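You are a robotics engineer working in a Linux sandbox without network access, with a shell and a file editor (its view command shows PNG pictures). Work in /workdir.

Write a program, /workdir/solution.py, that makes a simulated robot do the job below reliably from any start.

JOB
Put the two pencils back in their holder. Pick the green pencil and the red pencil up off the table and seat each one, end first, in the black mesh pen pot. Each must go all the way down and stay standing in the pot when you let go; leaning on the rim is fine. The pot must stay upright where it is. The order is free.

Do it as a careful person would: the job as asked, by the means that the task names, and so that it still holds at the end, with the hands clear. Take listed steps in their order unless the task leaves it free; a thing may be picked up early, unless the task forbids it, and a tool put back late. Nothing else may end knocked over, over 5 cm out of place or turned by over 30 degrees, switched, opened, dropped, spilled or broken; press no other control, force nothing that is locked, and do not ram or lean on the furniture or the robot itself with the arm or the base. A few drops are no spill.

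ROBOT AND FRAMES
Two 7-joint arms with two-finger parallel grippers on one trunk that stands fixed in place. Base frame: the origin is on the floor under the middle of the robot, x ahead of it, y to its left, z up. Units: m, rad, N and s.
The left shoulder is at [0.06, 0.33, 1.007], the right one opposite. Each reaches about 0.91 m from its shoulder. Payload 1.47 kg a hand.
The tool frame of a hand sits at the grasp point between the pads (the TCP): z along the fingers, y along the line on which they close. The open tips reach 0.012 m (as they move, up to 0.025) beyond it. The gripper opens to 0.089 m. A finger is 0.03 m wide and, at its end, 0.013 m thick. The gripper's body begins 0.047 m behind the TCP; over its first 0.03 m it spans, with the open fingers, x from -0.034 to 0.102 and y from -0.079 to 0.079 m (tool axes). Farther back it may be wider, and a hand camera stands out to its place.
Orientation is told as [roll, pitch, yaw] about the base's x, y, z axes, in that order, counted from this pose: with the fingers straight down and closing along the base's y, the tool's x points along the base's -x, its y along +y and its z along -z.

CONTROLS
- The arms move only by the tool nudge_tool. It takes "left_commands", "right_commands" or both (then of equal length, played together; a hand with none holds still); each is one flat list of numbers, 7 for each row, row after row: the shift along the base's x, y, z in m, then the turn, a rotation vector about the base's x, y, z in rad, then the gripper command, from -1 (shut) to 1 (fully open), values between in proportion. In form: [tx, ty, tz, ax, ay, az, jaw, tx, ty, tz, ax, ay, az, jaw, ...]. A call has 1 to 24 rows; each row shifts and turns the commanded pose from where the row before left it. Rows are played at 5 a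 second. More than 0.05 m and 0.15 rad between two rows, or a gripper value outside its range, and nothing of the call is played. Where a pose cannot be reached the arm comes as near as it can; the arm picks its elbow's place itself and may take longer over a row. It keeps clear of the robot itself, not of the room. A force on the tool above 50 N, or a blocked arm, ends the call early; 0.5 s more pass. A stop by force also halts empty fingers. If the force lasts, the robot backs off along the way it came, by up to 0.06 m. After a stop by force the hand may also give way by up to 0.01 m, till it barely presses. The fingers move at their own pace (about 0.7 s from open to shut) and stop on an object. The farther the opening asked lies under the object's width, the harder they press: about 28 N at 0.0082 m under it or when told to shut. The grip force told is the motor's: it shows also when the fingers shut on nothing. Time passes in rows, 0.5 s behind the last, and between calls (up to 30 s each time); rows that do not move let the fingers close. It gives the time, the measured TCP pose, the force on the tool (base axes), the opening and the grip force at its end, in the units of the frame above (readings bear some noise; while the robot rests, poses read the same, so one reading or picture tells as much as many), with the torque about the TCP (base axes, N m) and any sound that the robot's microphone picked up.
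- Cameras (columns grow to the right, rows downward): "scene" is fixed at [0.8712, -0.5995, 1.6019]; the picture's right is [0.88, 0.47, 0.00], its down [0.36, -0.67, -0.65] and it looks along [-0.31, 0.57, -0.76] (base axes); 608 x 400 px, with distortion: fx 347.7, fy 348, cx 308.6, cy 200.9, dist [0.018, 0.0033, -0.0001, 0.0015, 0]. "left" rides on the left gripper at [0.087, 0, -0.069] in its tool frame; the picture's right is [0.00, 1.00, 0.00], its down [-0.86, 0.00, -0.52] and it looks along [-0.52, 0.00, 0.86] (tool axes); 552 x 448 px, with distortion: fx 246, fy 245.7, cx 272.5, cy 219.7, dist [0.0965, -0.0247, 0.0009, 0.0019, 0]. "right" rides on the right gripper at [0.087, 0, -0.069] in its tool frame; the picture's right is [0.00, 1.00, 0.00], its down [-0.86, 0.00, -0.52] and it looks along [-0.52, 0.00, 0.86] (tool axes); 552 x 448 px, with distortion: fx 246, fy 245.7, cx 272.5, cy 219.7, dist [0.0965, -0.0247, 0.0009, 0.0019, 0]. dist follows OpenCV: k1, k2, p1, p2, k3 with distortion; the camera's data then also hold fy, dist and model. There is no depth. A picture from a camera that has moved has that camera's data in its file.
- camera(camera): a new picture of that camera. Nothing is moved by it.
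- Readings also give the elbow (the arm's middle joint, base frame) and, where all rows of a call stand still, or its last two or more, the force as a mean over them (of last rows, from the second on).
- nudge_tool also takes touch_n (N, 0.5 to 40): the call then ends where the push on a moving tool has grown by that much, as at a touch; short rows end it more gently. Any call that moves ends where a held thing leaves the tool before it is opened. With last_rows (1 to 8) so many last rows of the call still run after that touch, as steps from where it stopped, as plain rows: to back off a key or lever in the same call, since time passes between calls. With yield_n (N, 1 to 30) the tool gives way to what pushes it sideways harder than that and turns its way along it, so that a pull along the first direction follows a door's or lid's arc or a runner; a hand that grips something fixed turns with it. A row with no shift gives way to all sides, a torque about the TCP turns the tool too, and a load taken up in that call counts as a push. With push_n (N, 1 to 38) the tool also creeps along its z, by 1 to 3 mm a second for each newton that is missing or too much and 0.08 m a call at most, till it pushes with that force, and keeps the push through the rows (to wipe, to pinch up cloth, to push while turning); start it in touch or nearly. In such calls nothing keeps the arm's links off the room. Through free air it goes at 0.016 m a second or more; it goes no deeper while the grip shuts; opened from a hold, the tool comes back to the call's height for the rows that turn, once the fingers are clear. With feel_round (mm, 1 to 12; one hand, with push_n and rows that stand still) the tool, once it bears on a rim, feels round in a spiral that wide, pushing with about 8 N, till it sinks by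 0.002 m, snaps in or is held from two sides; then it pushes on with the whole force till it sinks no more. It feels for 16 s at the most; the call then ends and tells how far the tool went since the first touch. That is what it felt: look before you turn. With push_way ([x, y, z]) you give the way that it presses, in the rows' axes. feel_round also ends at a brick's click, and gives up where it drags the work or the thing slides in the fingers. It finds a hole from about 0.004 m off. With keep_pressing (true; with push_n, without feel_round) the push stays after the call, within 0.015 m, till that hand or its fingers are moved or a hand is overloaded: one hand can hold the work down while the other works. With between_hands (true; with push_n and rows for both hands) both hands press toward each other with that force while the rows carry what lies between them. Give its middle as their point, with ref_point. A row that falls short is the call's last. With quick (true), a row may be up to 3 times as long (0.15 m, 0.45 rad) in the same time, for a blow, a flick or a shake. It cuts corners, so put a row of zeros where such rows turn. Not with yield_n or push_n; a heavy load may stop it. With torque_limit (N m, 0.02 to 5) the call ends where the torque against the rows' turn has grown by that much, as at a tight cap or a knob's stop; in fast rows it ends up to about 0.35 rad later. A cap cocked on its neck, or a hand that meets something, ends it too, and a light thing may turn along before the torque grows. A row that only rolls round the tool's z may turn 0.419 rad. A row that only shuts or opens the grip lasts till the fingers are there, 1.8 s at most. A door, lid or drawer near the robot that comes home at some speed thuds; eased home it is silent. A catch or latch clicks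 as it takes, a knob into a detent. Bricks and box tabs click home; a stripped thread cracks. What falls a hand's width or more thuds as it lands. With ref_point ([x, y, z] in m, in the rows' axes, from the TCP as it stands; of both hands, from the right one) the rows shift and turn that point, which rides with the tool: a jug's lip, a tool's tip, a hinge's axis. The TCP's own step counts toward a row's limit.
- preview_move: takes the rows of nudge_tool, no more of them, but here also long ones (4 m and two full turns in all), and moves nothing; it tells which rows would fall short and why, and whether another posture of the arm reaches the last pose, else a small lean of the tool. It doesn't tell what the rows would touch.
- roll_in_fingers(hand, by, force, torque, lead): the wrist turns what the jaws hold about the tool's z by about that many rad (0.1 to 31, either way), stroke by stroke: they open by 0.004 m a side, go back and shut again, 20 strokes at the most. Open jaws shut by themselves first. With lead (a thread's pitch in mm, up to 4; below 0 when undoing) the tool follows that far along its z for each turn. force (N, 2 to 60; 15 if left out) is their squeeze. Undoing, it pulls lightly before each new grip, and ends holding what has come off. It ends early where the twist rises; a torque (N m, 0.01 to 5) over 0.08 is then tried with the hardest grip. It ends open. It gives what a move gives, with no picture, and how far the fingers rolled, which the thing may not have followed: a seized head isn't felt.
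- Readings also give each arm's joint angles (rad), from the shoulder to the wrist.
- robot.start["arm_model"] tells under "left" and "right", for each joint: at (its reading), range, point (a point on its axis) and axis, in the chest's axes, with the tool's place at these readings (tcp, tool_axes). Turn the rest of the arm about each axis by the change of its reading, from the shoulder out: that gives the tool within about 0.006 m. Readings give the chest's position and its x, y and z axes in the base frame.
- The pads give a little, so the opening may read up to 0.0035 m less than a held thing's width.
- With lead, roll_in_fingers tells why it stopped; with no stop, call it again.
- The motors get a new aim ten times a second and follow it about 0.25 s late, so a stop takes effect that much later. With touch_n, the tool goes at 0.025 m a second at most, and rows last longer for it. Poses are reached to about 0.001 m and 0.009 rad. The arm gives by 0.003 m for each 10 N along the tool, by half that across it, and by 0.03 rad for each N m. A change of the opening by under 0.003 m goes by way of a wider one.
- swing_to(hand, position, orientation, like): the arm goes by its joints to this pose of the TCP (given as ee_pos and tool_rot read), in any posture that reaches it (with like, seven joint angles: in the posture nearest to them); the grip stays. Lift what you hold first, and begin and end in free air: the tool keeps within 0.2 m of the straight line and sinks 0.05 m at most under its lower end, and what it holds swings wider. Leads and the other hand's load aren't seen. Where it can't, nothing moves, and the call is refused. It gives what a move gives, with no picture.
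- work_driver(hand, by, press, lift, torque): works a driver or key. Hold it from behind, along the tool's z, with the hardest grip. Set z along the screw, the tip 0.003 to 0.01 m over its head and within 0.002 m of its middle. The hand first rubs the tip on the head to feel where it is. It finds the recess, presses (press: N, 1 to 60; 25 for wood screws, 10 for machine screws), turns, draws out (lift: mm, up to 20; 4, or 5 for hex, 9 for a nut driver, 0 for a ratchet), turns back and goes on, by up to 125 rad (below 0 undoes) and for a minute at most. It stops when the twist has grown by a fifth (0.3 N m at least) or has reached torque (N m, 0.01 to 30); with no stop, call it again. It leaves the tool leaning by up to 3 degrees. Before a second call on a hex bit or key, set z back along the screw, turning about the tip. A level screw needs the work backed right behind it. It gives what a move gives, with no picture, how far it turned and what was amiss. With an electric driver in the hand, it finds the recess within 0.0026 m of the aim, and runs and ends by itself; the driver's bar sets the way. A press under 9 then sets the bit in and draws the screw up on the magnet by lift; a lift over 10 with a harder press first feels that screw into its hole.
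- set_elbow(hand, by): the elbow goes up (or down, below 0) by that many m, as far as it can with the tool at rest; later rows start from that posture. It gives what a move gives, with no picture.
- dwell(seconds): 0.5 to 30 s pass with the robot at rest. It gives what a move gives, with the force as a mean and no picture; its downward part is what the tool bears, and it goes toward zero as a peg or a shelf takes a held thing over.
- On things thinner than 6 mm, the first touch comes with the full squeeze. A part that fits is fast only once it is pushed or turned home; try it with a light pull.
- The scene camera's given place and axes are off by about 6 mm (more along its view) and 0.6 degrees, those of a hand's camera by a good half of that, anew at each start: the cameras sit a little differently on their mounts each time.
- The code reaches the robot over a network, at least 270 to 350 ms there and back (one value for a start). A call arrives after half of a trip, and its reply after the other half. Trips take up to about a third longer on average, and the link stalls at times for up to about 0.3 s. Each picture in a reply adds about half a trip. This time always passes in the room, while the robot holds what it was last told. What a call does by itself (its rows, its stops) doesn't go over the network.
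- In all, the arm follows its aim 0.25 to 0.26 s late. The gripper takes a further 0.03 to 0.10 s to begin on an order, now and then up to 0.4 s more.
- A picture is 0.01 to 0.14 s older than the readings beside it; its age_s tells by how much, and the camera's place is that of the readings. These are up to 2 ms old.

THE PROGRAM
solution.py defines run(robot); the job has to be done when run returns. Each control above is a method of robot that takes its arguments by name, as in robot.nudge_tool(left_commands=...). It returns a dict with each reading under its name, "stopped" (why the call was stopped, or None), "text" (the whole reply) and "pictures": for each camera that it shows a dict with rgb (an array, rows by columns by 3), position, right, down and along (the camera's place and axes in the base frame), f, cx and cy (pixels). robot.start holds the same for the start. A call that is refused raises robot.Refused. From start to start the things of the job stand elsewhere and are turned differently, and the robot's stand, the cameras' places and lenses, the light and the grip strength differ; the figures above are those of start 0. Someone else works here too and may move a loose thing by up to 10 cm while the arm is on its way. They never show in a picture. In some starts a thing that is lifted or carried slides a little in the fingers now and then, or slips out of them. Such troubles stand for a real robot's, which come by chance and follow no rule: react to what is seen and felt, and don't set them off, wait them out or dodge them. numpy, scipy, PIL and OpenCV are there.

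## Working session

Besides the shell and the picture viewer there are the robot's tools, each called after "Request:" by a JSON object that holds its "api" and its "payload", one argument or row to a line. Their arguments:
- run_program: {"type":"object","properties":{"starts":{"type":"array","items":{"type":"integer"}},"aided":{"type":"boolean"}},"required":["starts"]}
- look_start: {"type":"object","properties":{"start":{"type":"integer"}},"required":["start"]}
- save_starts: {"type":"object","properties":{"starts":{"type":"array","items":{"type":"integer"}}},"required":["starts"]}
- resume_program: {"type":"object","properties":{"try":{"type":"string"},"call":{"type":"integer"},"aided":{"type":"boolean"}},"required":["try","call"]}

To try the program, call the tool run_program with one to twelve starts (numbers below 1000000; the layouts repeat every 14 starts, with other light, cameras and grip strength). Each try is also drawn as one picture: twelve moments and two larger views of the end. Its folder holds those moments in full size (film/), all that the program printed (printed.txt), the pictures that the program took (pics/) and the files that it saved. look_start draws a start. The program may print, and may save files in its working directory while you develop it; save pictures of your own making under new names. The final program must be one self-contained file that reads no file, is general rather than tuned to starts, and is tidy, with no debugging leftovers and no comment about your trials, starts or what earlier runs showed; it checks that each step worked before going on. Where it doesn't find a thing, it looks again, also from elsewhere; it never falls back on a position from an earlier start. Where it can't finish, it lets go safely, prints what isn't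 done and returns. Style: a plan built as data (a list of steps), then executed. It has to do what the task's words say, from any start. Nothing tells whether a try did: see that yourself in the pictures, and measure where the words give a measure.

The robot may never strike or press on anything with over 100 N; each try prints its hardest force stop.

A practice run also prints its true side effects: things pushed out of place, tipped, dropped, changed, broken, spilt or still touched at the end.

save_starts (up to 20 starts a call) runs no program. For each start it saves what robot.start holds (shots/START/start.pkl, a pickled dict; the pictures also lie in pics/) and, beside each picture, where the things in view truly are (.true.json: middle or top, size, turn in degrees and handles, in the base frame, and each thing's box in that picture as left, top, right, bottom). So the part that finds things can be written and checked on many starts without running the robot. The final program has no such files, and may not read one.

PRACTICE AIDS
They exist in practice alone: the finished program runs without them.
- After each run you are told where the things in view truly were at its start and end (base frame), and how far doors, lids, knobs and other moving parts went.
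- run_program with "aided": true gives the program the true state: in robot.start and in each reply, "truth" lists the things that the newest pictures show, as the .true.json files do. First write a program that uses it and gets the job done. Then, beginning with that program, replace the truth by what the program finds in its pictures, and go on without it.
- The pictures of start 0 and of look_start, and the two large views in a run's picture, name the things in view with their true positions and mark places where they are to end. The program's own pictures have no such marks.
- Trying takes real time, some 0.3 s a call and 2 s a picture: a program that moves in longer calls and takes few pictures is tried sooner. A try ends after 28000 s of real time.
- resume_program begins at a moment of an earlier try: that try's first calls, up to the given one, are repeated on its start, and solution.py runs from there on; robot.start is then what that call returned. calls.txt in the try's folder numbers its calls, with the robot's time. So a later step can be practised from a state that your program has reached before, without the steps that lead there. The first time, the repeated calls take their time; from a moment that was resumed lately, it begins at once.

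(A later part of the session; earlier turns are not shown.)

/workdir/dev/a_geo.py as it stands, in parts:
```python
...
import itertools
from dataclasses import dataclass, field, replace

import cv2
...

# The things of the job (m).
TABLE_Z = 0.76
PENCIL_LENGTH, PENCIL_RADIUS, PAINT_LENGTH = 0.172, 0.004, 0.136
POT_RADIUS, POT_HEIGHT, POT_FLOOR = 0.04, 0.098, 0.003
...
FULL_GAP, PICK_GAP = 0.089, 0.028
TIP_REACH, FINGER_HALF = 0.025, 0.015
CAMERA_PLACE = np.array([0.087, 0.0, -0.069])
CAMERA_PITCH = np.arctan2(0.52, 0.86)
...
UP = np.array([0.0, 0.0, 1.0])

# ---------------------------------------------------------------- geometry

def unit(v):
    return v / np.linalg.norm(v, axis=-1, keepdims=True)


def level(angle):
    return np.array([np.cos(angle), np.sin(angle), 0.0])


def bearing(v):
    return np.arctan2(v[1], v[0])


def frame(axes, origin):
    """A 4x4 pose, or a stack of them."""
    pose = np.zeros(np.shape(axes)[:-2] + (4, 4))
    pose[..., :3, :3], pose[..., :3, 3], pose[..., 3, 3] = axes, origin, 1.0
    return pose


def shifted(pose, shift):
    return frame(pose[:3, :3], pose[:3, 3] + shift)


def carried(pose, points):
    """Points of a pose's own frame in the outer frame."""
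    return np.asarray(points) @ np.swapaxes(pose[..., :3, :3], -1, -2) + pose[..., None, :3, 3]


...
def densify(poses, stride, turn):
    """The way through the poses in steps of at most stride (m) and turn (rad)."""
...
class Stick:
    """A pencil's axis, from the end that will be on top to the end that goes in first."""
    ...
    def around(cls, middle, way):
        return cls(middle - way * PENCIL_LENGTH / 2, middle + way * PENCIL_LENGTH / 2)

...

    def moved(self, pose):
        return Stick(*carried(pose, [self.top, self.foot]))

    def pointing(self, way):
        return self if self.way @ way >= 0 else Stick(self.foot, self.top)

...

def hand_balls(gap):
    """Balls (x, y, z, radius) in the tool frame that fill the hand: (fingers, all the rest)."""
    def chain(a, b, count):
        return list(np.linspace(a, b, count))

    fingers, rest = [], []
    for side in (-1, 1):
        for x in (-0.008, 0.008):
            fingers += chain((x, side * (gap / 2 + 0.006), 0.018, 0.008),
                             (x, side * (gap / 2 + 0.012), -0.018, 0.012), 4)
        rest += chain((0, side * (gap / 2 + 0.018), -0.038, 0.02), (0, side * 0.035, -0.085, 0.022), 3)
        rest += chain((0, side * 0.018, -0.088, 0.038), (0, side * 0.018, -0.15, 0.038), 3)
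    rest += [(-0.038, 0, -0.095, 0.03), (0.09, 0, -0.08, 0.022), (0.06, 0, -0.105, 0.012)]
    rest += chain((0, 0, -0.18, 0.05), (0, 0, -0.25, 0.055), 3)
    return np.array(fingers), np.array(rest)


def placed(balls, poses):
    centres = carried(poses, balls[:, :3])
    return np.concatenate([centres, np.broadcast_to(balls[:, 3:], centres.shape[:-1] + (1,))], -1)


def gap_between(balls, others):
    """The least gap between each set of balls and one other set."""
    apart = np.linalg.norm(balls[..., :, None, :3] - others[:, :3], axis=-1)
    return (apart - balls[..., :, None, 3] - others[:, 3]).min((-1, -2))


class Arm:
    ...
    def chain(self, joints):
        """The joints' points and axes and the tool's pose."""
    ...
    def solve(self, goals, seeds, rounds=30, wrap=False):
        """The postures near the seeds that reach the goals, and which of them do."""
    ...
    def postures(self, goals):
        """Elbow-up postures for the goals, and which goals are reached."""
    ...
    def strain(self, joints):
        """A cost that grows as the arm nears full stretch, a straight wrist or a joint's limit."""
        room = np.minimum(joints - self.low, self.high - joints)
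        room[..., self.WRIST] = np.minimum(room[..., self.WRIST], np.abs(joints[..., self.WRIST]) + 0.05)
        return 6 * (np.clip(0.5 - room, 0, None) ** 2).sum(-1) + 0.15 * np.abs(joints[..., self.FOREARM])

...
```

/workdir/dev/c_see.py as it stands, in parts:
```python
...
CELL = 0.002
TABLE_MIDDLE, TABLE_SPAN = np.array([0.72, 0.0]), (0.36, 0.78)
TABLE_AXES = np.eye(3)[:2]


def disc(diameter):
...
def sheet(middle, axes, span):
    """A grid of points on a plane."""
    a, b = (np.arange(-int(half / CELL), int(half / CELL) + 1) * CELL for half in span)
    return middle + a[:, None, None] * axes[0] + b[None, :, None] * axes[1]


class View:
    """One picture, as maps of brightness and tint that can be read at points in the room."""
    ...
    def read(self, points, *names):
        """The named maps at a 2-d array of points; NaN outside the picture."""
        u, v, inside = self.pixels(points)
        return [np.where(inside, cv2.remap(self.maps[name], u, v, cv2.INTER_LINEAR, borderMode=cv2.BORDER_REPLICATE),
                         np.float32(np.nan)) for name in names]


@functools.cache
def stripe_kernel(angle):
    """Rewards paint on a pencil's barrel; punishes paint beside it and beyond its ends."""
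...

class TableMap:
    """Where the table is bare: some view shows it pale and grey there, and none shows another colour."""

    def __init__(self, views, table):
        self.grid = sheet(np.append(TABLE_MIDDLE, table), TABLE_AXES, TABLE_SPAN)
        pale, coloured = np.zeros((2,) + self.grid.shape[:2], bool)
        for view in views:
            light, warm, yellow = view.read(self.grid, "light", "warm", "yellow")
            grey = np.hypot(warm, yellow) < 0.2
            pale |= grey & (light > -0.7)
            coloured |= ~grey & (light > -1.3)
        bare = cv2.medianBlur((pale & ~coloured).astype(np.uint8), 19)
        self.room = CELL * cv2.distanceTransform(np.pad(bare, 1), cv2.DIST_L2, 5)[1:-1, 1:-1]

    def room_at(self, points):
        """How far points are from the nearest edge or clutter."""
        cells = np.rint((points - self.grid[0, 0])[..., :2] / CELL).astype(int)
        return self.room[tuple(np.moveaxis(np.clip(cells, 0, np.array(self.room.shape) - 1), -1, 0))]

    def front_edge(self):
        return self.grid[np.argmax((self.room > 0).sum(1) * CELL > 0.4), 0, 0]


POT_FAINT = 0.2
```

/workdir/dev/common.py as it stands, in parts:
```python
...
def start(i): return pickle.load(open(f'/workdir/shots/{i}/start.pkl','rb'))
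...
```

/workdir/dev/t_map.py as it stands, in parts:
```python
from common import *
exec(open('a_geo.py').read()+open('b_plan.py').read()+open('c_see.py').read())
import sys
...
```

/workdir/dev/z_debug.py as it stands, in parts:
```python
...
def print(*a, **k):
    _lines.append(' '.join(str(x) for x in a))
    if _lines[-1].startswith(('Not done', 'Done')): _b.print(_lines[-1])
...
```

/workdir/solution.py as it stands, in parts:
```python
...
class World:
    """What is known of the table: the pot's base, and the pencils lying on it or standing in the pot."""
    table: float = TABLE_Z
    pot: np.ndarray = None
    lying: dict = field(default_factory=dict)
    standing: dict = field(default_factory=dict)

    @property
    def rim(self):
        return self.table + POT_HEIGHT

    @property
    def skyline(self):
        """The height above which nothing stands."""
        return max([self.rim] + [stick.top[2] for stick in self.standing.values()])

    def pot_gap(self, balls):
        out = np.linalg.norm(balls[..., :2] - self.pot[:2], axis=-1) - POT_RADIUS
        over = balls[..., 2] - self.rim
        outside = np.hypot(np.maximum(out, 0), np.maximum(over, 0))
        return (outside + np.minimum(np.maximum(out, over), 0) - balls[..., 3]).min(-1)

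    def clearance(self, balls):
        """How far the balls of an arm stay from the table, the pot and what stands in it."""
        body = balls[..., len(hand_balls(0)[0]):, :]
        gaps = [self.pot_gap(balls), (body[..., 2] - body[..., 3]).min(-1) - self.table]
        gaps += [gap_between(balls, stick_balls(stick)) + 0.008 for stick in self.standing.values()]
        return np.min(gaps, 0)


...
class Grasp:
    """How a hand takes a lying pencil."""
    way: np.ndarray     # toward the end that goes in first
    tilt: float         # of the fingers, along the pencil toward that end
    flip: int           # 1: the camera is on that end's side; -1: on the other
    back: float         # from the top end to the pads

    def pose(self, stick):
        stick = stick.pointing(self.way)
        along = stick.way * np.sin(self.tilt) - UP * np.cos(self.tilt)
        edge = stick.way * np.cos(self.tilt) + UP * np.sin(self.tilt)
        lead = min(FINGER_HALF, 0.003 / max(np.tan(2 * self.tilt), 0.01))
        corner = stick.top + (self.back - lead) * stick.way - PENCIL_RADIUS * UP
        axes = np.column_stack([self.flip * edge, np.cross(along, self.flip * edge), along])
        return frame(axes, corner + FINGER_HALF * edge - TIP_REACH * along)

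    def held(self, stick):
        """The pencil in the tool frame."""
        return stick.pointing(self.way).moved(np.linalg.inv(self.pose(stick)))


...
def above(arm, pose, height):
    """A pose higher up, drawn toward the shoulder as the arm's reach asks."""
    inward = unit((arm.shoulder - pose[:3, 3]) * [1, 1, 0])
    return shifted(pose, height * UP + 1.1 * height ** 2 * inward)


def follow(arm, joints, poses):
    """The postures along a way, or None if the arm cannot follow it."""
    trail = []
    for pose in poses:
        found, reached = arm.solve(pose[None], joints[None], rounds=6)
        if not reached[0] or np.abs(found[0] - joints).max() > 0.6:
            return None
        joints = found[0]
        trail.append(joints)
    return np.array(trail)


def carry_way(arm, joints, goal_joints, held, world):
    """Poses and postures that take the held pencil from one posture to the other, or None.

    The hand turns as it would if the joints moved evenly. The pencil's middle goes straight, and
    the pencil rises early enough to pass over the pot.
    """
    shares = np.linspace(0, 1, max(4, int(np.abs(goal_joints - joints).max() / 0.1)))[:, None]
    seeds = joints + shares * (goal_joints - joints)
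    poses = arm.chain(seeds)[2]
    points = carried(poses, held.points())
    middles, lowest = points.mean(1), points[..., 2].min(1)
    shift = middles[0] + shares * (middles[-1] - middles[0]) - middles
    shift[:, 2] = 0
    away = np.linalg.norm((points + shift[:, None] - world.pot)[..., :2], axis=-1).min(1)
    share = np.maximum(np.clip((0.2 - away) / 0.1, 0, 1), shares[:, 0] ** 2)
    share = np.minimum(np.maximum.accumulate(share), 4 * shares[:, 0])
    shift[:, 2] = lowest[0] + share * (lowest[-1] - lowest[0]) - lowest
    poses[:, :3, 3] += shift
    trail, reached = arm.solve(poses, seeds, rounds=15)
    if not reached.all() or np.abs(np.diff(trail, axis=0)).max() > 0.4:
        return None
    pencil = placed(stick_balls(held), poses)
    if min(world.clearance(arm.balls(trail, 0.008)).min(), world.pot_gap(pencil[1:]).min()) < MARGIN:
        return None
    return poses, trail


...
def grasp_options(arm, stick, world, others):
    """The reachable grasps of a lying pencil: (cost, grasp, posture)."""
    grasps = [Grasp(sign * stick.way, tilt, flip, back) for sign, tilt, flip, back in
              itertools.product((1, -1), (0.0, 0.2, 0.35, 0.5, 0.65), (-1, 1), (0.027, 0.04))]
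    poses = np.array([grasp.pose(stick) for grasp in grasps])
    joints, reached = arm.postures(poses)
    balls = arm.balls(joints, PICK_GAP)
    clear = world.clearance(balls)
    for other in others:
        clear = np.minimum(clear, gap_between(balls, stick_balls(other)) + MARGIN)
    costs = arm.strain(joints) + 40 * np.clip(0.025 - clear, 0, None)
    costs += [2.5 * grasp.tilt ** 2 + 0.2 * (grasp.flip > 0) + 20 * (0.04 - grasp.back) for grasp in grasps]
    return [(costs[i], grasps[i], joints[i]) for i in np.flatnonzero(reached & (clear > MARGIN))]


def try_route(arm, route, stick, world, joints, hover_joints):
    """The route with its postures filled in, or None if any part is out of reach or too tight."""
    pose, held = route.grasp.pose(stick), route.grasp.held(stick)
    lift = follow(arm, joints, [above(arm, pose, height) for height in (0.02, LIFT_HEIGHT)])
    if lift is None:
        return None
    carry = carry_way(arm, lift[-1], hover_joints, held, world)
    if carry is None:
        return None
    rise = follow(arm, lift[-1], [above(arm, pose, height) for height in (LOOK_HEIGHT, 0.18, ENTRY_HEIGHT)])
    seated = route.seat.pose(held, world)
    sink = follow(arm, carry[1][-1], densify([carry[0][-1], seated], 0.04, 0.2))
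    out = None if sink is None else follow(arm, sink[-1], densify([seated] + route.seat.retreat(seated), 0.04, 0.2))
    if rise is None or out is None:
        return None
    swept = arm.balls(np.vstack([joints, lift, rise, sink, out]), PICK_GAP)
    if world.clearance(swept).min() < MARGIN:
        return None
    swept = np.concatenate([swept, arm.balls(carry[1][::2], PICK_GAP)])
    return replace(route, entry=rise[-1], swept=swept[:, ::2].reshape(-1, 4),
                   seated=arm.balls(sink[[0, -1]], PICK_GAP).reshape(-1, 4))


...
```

View /workdir/m0.png

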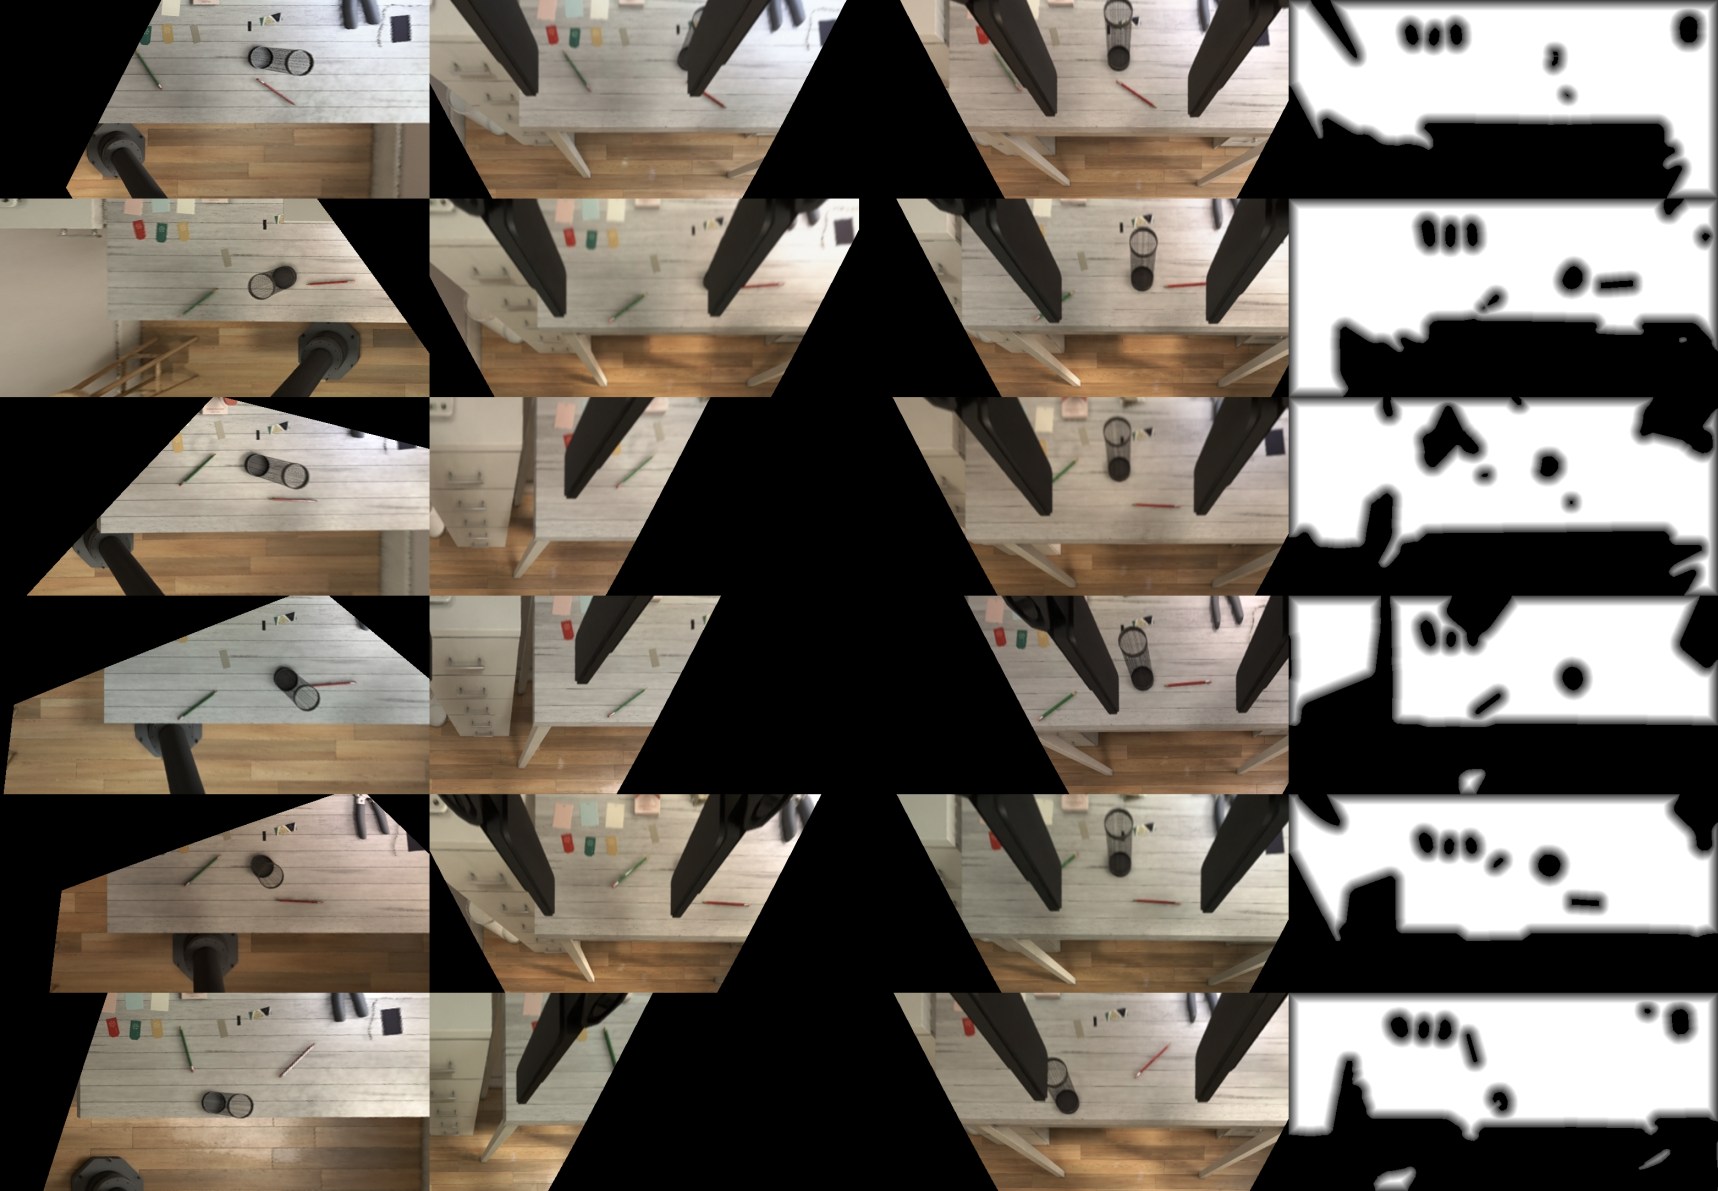

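```bash
cd /workdir/dev; mkdir -p old; cp *.py old/; cat > b_plan.py <<'E'


# ---------------------------------------------------------------- planning

MARGIN = 0.008
LIFT_HEIGHT, LOOK_HEIGHT, ENTRY_HEIGHT, TRAVEL_HEIGHT = 0.045, 0.11, 0.25, 0.24
PARKED = np.array([-0.25, -0.25, 0.0, 1.8, 0.0, 1.55, 0.0])


@dataclass
class World:
    """What is known of the table: the pot's base, and the pencils lying on it or standing in the pot."""
    table: float = TABLE_Z
    pot: np.ndarray = None
    lying: dict = field(default_factory=dict)
    standing: dict = field(default_factory=dict)

    @property
    def rim(self):
        return self.table + POT_HEIGHT

    @property
    def skyline(self):
        """The height above which nothing stands."""
        return max([self.rim] + [stick.top[2] for stick in self.standing.values()])

    def pot_gap(self, balls):
        out = np.linalg.norm(balls[..., :2] - self.pot[:2], axis=-1) - POT_RADIUS
        over = balls[..., 2] - self.rim
        outside = np.hypot(np.maximum(out, 0), np.maximum(over, 0))
        return (outside + np.minimum(np.maximum(out, over), 0) - balls[..., 3]).min(-1)

    def clearance(self, balls):
        """How far the balls of an arm stay from the table, the pot and what stands in it."""
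        body = balls[..., len(hand_balls(0)[0]):, :]
        gaps = [(body[..., 2] - body[..., 3]).min(-1) - self.table]
        gaps += [] if self.pot is None else [self.pot_gap(balls)]
        gaps += [gap_between(balls, stick.balls()) + MARGIN for stick in self.standing.values()]
        return np.min(gaps, 0)


@dataclass
class Grasp:
    """How a hand takes a lying pencil."""
    way: np.ndarray     # toward the end that goes in first
    tilt: float         # of the fingers, along the pencil toward that end
    flip: int           # 1: the camera is on that end's side; -1: on the other
    back: float         # from the top end to the pads

    def pose(self, stick):
        stick = stick.pointing(self.way)
        along = stick.way * np.sin(self.tilt) - UP * np.cos(self.tilt)
        edge = stick.way * np.cos(self.tilt) + UP * np.sin(self.tilt)
        lead = min(FINGER_HALF, 0.003 / max(np.tan(2 * self.tilt), 0.01))
        corner = stick.top + (self.back - lead) * stick.way - PENCIL_RADIUS * UP
        axes = np.column_stack([self.flip * edge, np.cross(along, self.flip * edge), along])
        return frame(axes, corner + FINGER_HALF * edge - TIP_REACH * along)

    def held(self, stick):
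        """The pencil in the tool frame."""
        return stick.pointing(self.way).moved(np.linalg.inv(self.pose(stick)))


def tool_axes(held, way, front):
    """The tool's axes that point a held pencil along way, with the fingertips on its front side."""
    tips = unit(UP - held.way * held.way[2])
    in_tool = np.column_stack([held.way, tips, np.cross(held.way, tips)])
    return np.column_stack([way, front, np.cross(way, front)]) @ in_tool.T


@dataclass
class Seat:
    """A goal for a held pencil: standing in the pot, leaning away from the hand."""
    heading: float
    lean: float
    aside: float

    def pose(self, held, world):
        ahead, left = level(self.heading), level(self.heading + np.pi / 2)
        way = -UP * np.cos(self.lean) - ahead * np.sin(self.lean)
        axes = tool_axes(held, way, np.cross(way, left))
        foot = world.pot + POT_FLOOR * UP + self.aside * left - ahead * np.tan(self.lean) * POT_HEIGHT / 2
        return frame(axes, foot - axes @ held.foot)

    def hover(self, held, world):
        return shifted(self.pose(held, world), (world.skyline + 0.035 - world.table) * UP)

    def retreat(self, pose):
        """The way out once the fingers are open."""
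        back = shifted(pose, -0.06 * level(self.heading) + 0.02 * UP)
        return [back, shifted(back, -0.03 * level(self.heading) + 0.1 * UP)]


@dataclass
class Rest:
    """A goal for a held pencil: lying on the table."""
    place: Stick

    @property
    def heading(self):
        return bearing(self.place.way)

    def pose(self, held, world):
        axes = tool_axes(held, self.place.way, -UP)
        return frame(axes, self.place.middle - axes @ held.middle)

    def hover(self, held, world):
        return shifted(self.pose(held, world), LIFT_HEIGHT * UP)

    def retreat(self, pose):
        return [shifted(pose, LOOK_HEIGHT * UP)]


@dataclass
class Route:
    """One trip of a pencil, tried on the arm's model."""
    hand: str
    grasp: Grasp
    goal: Seat | Rest
    entry: np.ndarray = None    # the posture high above the pencil in which the trip begins
    swept: np.ndarray = None    # balls that the arm passes through
    at_goal: np.ndarray = None  # balls that it fills at the goal


def above(arm, pose, height):
    """A pose higher up, drawn toward the shoulder as the arm's reach asks."""
    inward = unit((arm.shoulder - pose[:3, 3]) * [1, 1, 0])
    return shifted(pose, height * UP + 1.1 * height ** 2 * inward)


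def follow(arm, joints, poses):
    """The postures along a way, or None if the arm cannot follow it."""
    trail = []
    for pose in poses:
        found, reached = arm.solve(pose[None], joints[None], rounds=6)
        if not reached[0] or np.abs(found[0] - joints).max() > 0.6:
            return None
        joints = found[0]
        trail.append(joints)
    return np.array(trail)


def carry_way(arm, joints, goal_joints, held, world):
    """Poses and postures that take the held pencil from one posture to the other, or None.

    The hand turns as it would if the joints moved evenly. The pencil's middle goes straight, and
    the pencil is high only where it has to pass over the pot.
    """
    shares = np.linspace(0, 1, max(4, int(np.abs(goal_joints - joints).max() / 0.1)))
    seeds = joints + shares[:, None] * (goal_joints - joints)
    poses = arm.chain(seeds)[2]
    points = carried(poses, held.points())
    middles, lowest = points.mean(1), points[..., 2].min(1)
    shift = np.linspace(middles[0], middles[-1], len(shares)) - middles
    away = np.linalg.norm((points + shift[:, None] - world.pot)[..., :2], axis=-1).min(1)
    upward = slice(None, None, 1 if lowest[-1] > lowest[0] else -1)
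    risen = np.maximum(np.clip((0.2 - away[upward]) / 0.1, 0, 1), shares ** 2)
    risen = np.minimum(np.maximum.accumulate(risen), 4 * shares)[upward]
    shift[:, 2] = np.interp(risen, (0, 1), lowest[upward][[0, -1]]) - lowest
    poses[:, :3, 3] += shift
    trail, reached = arm.solve(poses, seeds, rounds=15)
    if not reached.all() or np.abs(np.diff(trail, axis=0)).max() > 0.4:
        return None
    hand_gap = world.clearance(arm.balls(trail[1:], 2 * PENCIL_RADIUS)).min()
    if min(hand_gap, world.pot_gap(placed(held.balls(), poses[1:])).min()) < MARGIN:
        return None
    return poses, trail


def delivery(arm, joints, goal, hover_joints, held, world):
    """The poses of the carry to a goal, and the postures of the carry and at the goal; or None."""
    carry = carry_way(arm, joints, hover_joints, held, world)
    if carry is None:
        return None
    poses, trail = carry
    pose = goal.pose(held, world)
    at_goal = follow(arm, trail[-1], densify([poses[-1], pose, *goal.retreat(pose)], 0.04, 0.2))
    if at_goal is None or world.clearance(arm.balls(at_goal, PICK_GAP)).min() < MARGIN:
        return None
    return poses, trail, at_goal


def goal_options(arm, held, world, goals, costs):
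    """Those of the goals that the arm reaches: (cost, goal, posture at its hover)."""
    if not goals:
        return []
    joints, reached = arm.postures(np.array([goal.pose(held, world) for goal in goals]))
    hovers, hover_reached = arm.solve(np.array([goal.hover(held, world) for goal in goals]), joints, 15)
    clear = world.clearance(arm.balls(joints, PICK_GAP))
    costs = costs + arm.strain(joints) + arm.strain(hovers) + 40 * np.clip(0.02 - clear, 0, None)
    return [(costs[i], goals[i], hovers[i]) for i in np.flatnonzero(reached & hover_reached & (clear > MARGIN))]


def seat_options(arm, held, world):
    """The ways to stand a held pencil in the pot, beside any that is there already."""
    facing = bearing(world.pot - arm.shoulder)
    seats = [Seat(facing + turn, lean, aside) for turn, lean, aside in itertools.product(
        np.arange(-4, 5) * 0.22, (0.1, 0.2) if world.standing else (0.25,), (-0.016, 0.0, 0.016))]
    costs = np.array([0.4 * abs(seat.heading - facing) + 20 * abs(seat.aside) for seat in seats])
    for other in world.standing.values():
        shafts = np.array([held.moved(seat.pose(held, world)).points(16)[6:] for seat in seats])
        apart = np.linalg.norm(shafts[..., None, :2] - other.points(32)[:, :2], axis=-1).min((1, 2))
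        costs += 200 * np.clip(0.014 - apart, 0, None)
    return goal_options(arm, held, world, seats, costs)


def rest_options(places, arm, held, world):
    """The ways to lay a held pencil at one of the places, given as (cost, stick)."""
    return goal_options(arm, held, world, [Rest(stick) for _, stick in places],
                        np.array([cost for cost, _ in places]))


def grasp_options(arm, stick, world, others):
    """The reachable grasps of a lying pencil: (cost, grasp, posture)."""
    grasps = [Grasp(sign * stick.way, tilt, flip, back) for sign, tilt, flip, back in
              itertools.product((1, -1), (0.0, 0.2, 0.35, 0.5, 0.65), (-1, 1), (0.027, 0.04))]
    joints, reached = arm.postures(np.array([grasp.pose(stick) for grasp in grasps]))
    balls = arm.balls(joints, PICK_GAP)
    clear = np.min([world.clearance(balls)] + [gap_between(balls, other.balls()) + MARGIN for other in others], 0)
    costs = arm.strain(joints) + 40 * np.clip(0.025 - clear, 0, None)
    costs += [2.5 * grasp.tilt ** 2 + 0.2 * (grasp.flip > 0) + 20 * (0.04 - grasp.back) for grasp in grasps]
    return [(costs[i], grasps[i], joints[i]) for i in np.flatnonzero(reached & (clear > MARGIN))]


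def try_route(arm, route, stick, world, joints, hover_joints):
    """The route with its postures filled in, or None if any part is out of reach or too tight."""
    pose = route.grasp.pose(stick)
    heights = (0.0, LIFT_HEIGHT, LOOK_HEIGHT, 0.18, ENTRY_HEIGHT)
    pick = follow(arm, joints, [above(arm, pose, height) for height in heights])
    if pick is None or world.clearance(arm.balls(pick, PICK_GAP)).min() < MARGIN:
        return None
    rest_of_trip = delivery(arm, pick[1], route.goal, hover_joints, route.grasp.held(stick), world)
    if rest_of_trip is None:
        return None
    _, carry, at_goal = rest_of_trip
    swept = arm.balls(np.vstack([pick, carry[::2], at_goal]), PICK_GAP)[:, ::2]
    return replace(route, entry=pick[-1], swept=swept.reshape(-1, 4),
                   at_goal=arm.balls(at_goal[:5:2], PICK_GAP).reshape(-1, 4))


def routes(arms, colour, world, options, bias):
    """Workable routes for a lying pencil to the goals that options offers, the best first."""
    stick = world.lying[colour]
    others = [other for name, other in world.lying.items() if name != colour]
    ranked = []
    for hand, arm in arms.items():
        goals = {}
        for cost, grasp, joints in grasp_options(arm, stick, world, others):
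            hold = grasp.tilt, grasp.flip, grasp.back
            if hold not in goals:
                goals[hold] = options(arm, grasp.held(stick), world)
            cost += bias(hand, grasp)
            trips = [(cost + goal_cost + 0.12 * np.abs(hover - joints).sum(), Route(hand, grasp, goal), joints, hover)
                     for goal_cost, goal, hover in goals[hold]]
            ranked += sorted(trips, key=first)[:4]
    for _, route, joints, hover in sorted(ranked, key=first):
        route = try_route(arms[route.hand], route, stick, world, joints, hover)
        if route:
            yield route


def relays(arms, colour, world, places, bias):
    """Routes that lay a pencil where a hand can then take it to the pot."""
    for route in itertools.islice(routes(arms, colour, world, functools.partial(rest_options, places), bias), 6):
        after = replace(world, lying={**world.lying, colour: route.goal.place})
        if any(routes(arms, colour, after, seat_options, bias)):
            yield route


def lookouts(arm, world, aim, dip, busy, shunned=(), route=None):
    """Postures in which a hand's camera looks at a point, the best first.

    The arm keeps off the busy balls and the camera away from the shunned places. With a route,
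    the camera sees the pencil at its goal from the side.
    """
    poses, costs = [], []
    for heading, distance, slope, flip in itertools.product(
            bearing(aim - arm.shoulder) + np.arange(-5, 6) * 0.26, (0.36, 0.44, 0.54), (dip, dip + 0.2), (-1, 1)):
        sight = level(heading) * np.cos(slope) - UP * np.sin(slope)
        side = flip * level(heading + np.pi / 2)
        along = sight * np.cos(CAMERA_PITCH) + np.cross(side, sight) * np.sin(CAMERA_PITCH)
        axes = np.column_stack([np.cross(side, along), side, along])
        eye = aim - distance * sight
        poses.append(frame(axes, eye - axes @ CAMERA_PLACE))
        cost = 5 * distance + slope + sum(12 * max(0.25 - np.linalg.norm(eye - place), 0) for place in shunned)
        if route:
            rays = np.linspace(eye, aim - np.outer([0.0, 0.04, 0.08, 0.12], UP), 14).reshape(-1, 3)
            hidden = max(0.02 - gap_between(np.column_stack([rays, np.zeros(len(rays))]), route.at_goal), 0)
            edge_on = abs(np.cos(heading - route.goal.heading))
            cost += 60 * hidden + 2 * edge_on ** 2 + 8 * max(edge_on - 0.7, 0)
        costs.append(cost)
    poses = np.array(poses)
    joints, reached = arm.postures(poses)
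    balls = arm.balls(joints, FULL_GAP)
    usable = reached & (poses[:, 2, 3] > world.table + TRAVEL_HEIGHT) & (world.clearance(balls) > 0.06)
    for index in np.argsort(np.array(costs) + arm.strain(joints)):
        if usable[index] and gap_between(balls[index], busy) > 0.05:
            yield joints[index]
E
python - <<'E'
import re
s=open('a_geo.py').read()
s=s.replace('''from dataclasses import dataclass, field, replace
''','''import operator
from dataclasses import dataclass, field, replace
''')
s=s.replace('''# ---------------------------------------------------------------- geometry
''','''# ---------------------------------------------------------------- geometry

first = operator.itemgetter(0)

''')
s=s.replace('''    def moved(self, pose):''','''    def balls(self):
        return np.column_stack([self.points(16), np.full(16, PENCIL_RADIUS)])

    def moved(self, pose):''')
s=s.replace('''def hand_balls(gap):''','''@functools.cache
def hand_balls(gap):''')
s=s.replace('''# The things of the job (m).
''','''# The things of the job (m).
COLOURS = ("green", "red")
''')
open('a_geo.py','w').write(s)
s=open('c_see.py').read()
s=s.replace('''\n\nPOT_FAINT = 0.2\n''','')
s=s.replace('''TABLE_AXES = np.eye(3)[:2]
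''','''TABLE_AXES = np.eye(3)[:2]
POT_FAINT, PENCIL_FAINT, STANDING_FAINT = 0.18, 0.33, 0.25    # lower scores are not believed
''')
i=s.index('class TableMap')
s=s[:i]+'''class TableMap:
    """Where the table is bare: some view shows it pale and grey there, and none shows another colour."""

    def __init__(self, views, table):
        self.grid = sheet(np.append(TABLE_MIDDLE, table), TABLE_AXES, (TABLE_SPAN[0], 0.4))
        pale, coloured = np.zeros((2,) + self.grid.shape[:2], bool)
        for view in views:
            light, warm, yellow = view.read(self.grid, "light", "warm", "yellow")
            grey = np.hypot(warm, yellow) < 0.2
            pale |= grey & (light > -0.7)
            coloured |= ~grey & (light > -1.3)
        bare = cv2.medianBlur((pale & ~coloured).astype(np.uint8), 19)
        front = np.argmax(bare.mean(1) > 0.8)
        bare[:front] = 0
        self.front_edge = self.grid[front, 0, 0]
        self.room = CELL * cv2.distanceTransform(np.pad(bare, 1), cv2.DIST_L2, 5)[1:-1, 1:-1]

    def room_at(self, points):
        """How far points are from the nearest edge or clutter."""
        cells = np.rint((points - self.grid[0, 0])[..., :2] / CELL).astype(int)
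        return self.room[tuple(np.moveaxis(np.clip(cells, 0, np.array(self.room.shape) - 1), -1, 0))]

    def free_places(self, world, colour, shoulder):
        """Where a pencil can lie, clear of all else: (cost, stick); near the shoulder is best."""
        places = []
        for x, y, turn in itertools.product(self.front_edge + np.arange(0.06, 0.24, 0.04),
                                            np.arange(-4, 5) * 0.06, np.arange(8) * np.pi / 4):
            stick = Stick.around(np.array([x, y, world.table + PENCIL_RADIUS]), level(turn))
            gaps = [self.room_at(stick.points()).min(), world.pot_gap(stick.balls()) - 0.03]
            gaps += [gap_between(stick.balls(), other.balls()) for name, other in world.lying.items() if name != colour]
            if min(gaps) > 0.04:
                reach = np.linalg.norm((stick.middle - shoulder)[:2])
                places.append((20 * max(reach - 0.68, 0) + 15 * max(0.09 - min(gaps), 0), stick))
        return places
'''
open('c_see.py','w').write(s)
E
cat > t_edge.py <<'E'
from common import *
exec(open('a_geo.py').read()+open('b_plan.py').read()+open('c_see.py').read())
E=np.full((3,14),np.nan)
for i in range(40):
    s=start(i); m=TableMap([View(p) for p in s['pictures'].values()],0.76); E[i//14,i%14]=m.front_edge
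print(E.round(3))
E
python t_edge.py; nproc
```

```text
[[0.554 0.534 0.624 0.616 0.57  0.528 0.576 0.61  0.574 0.57  0.634 0.514 0.632 0.524]
 [0.578 0.524 0.612 0.636 0.568 0.51  0.592 0.61  0.57  0.572 0.624 0.516 0.604 0.514]
 [0.57  0.53  0.632 0.62  0.56  0.54  0.558 0.628 0.556 0.572 0.61  0.532   nan   nan]]
2
```

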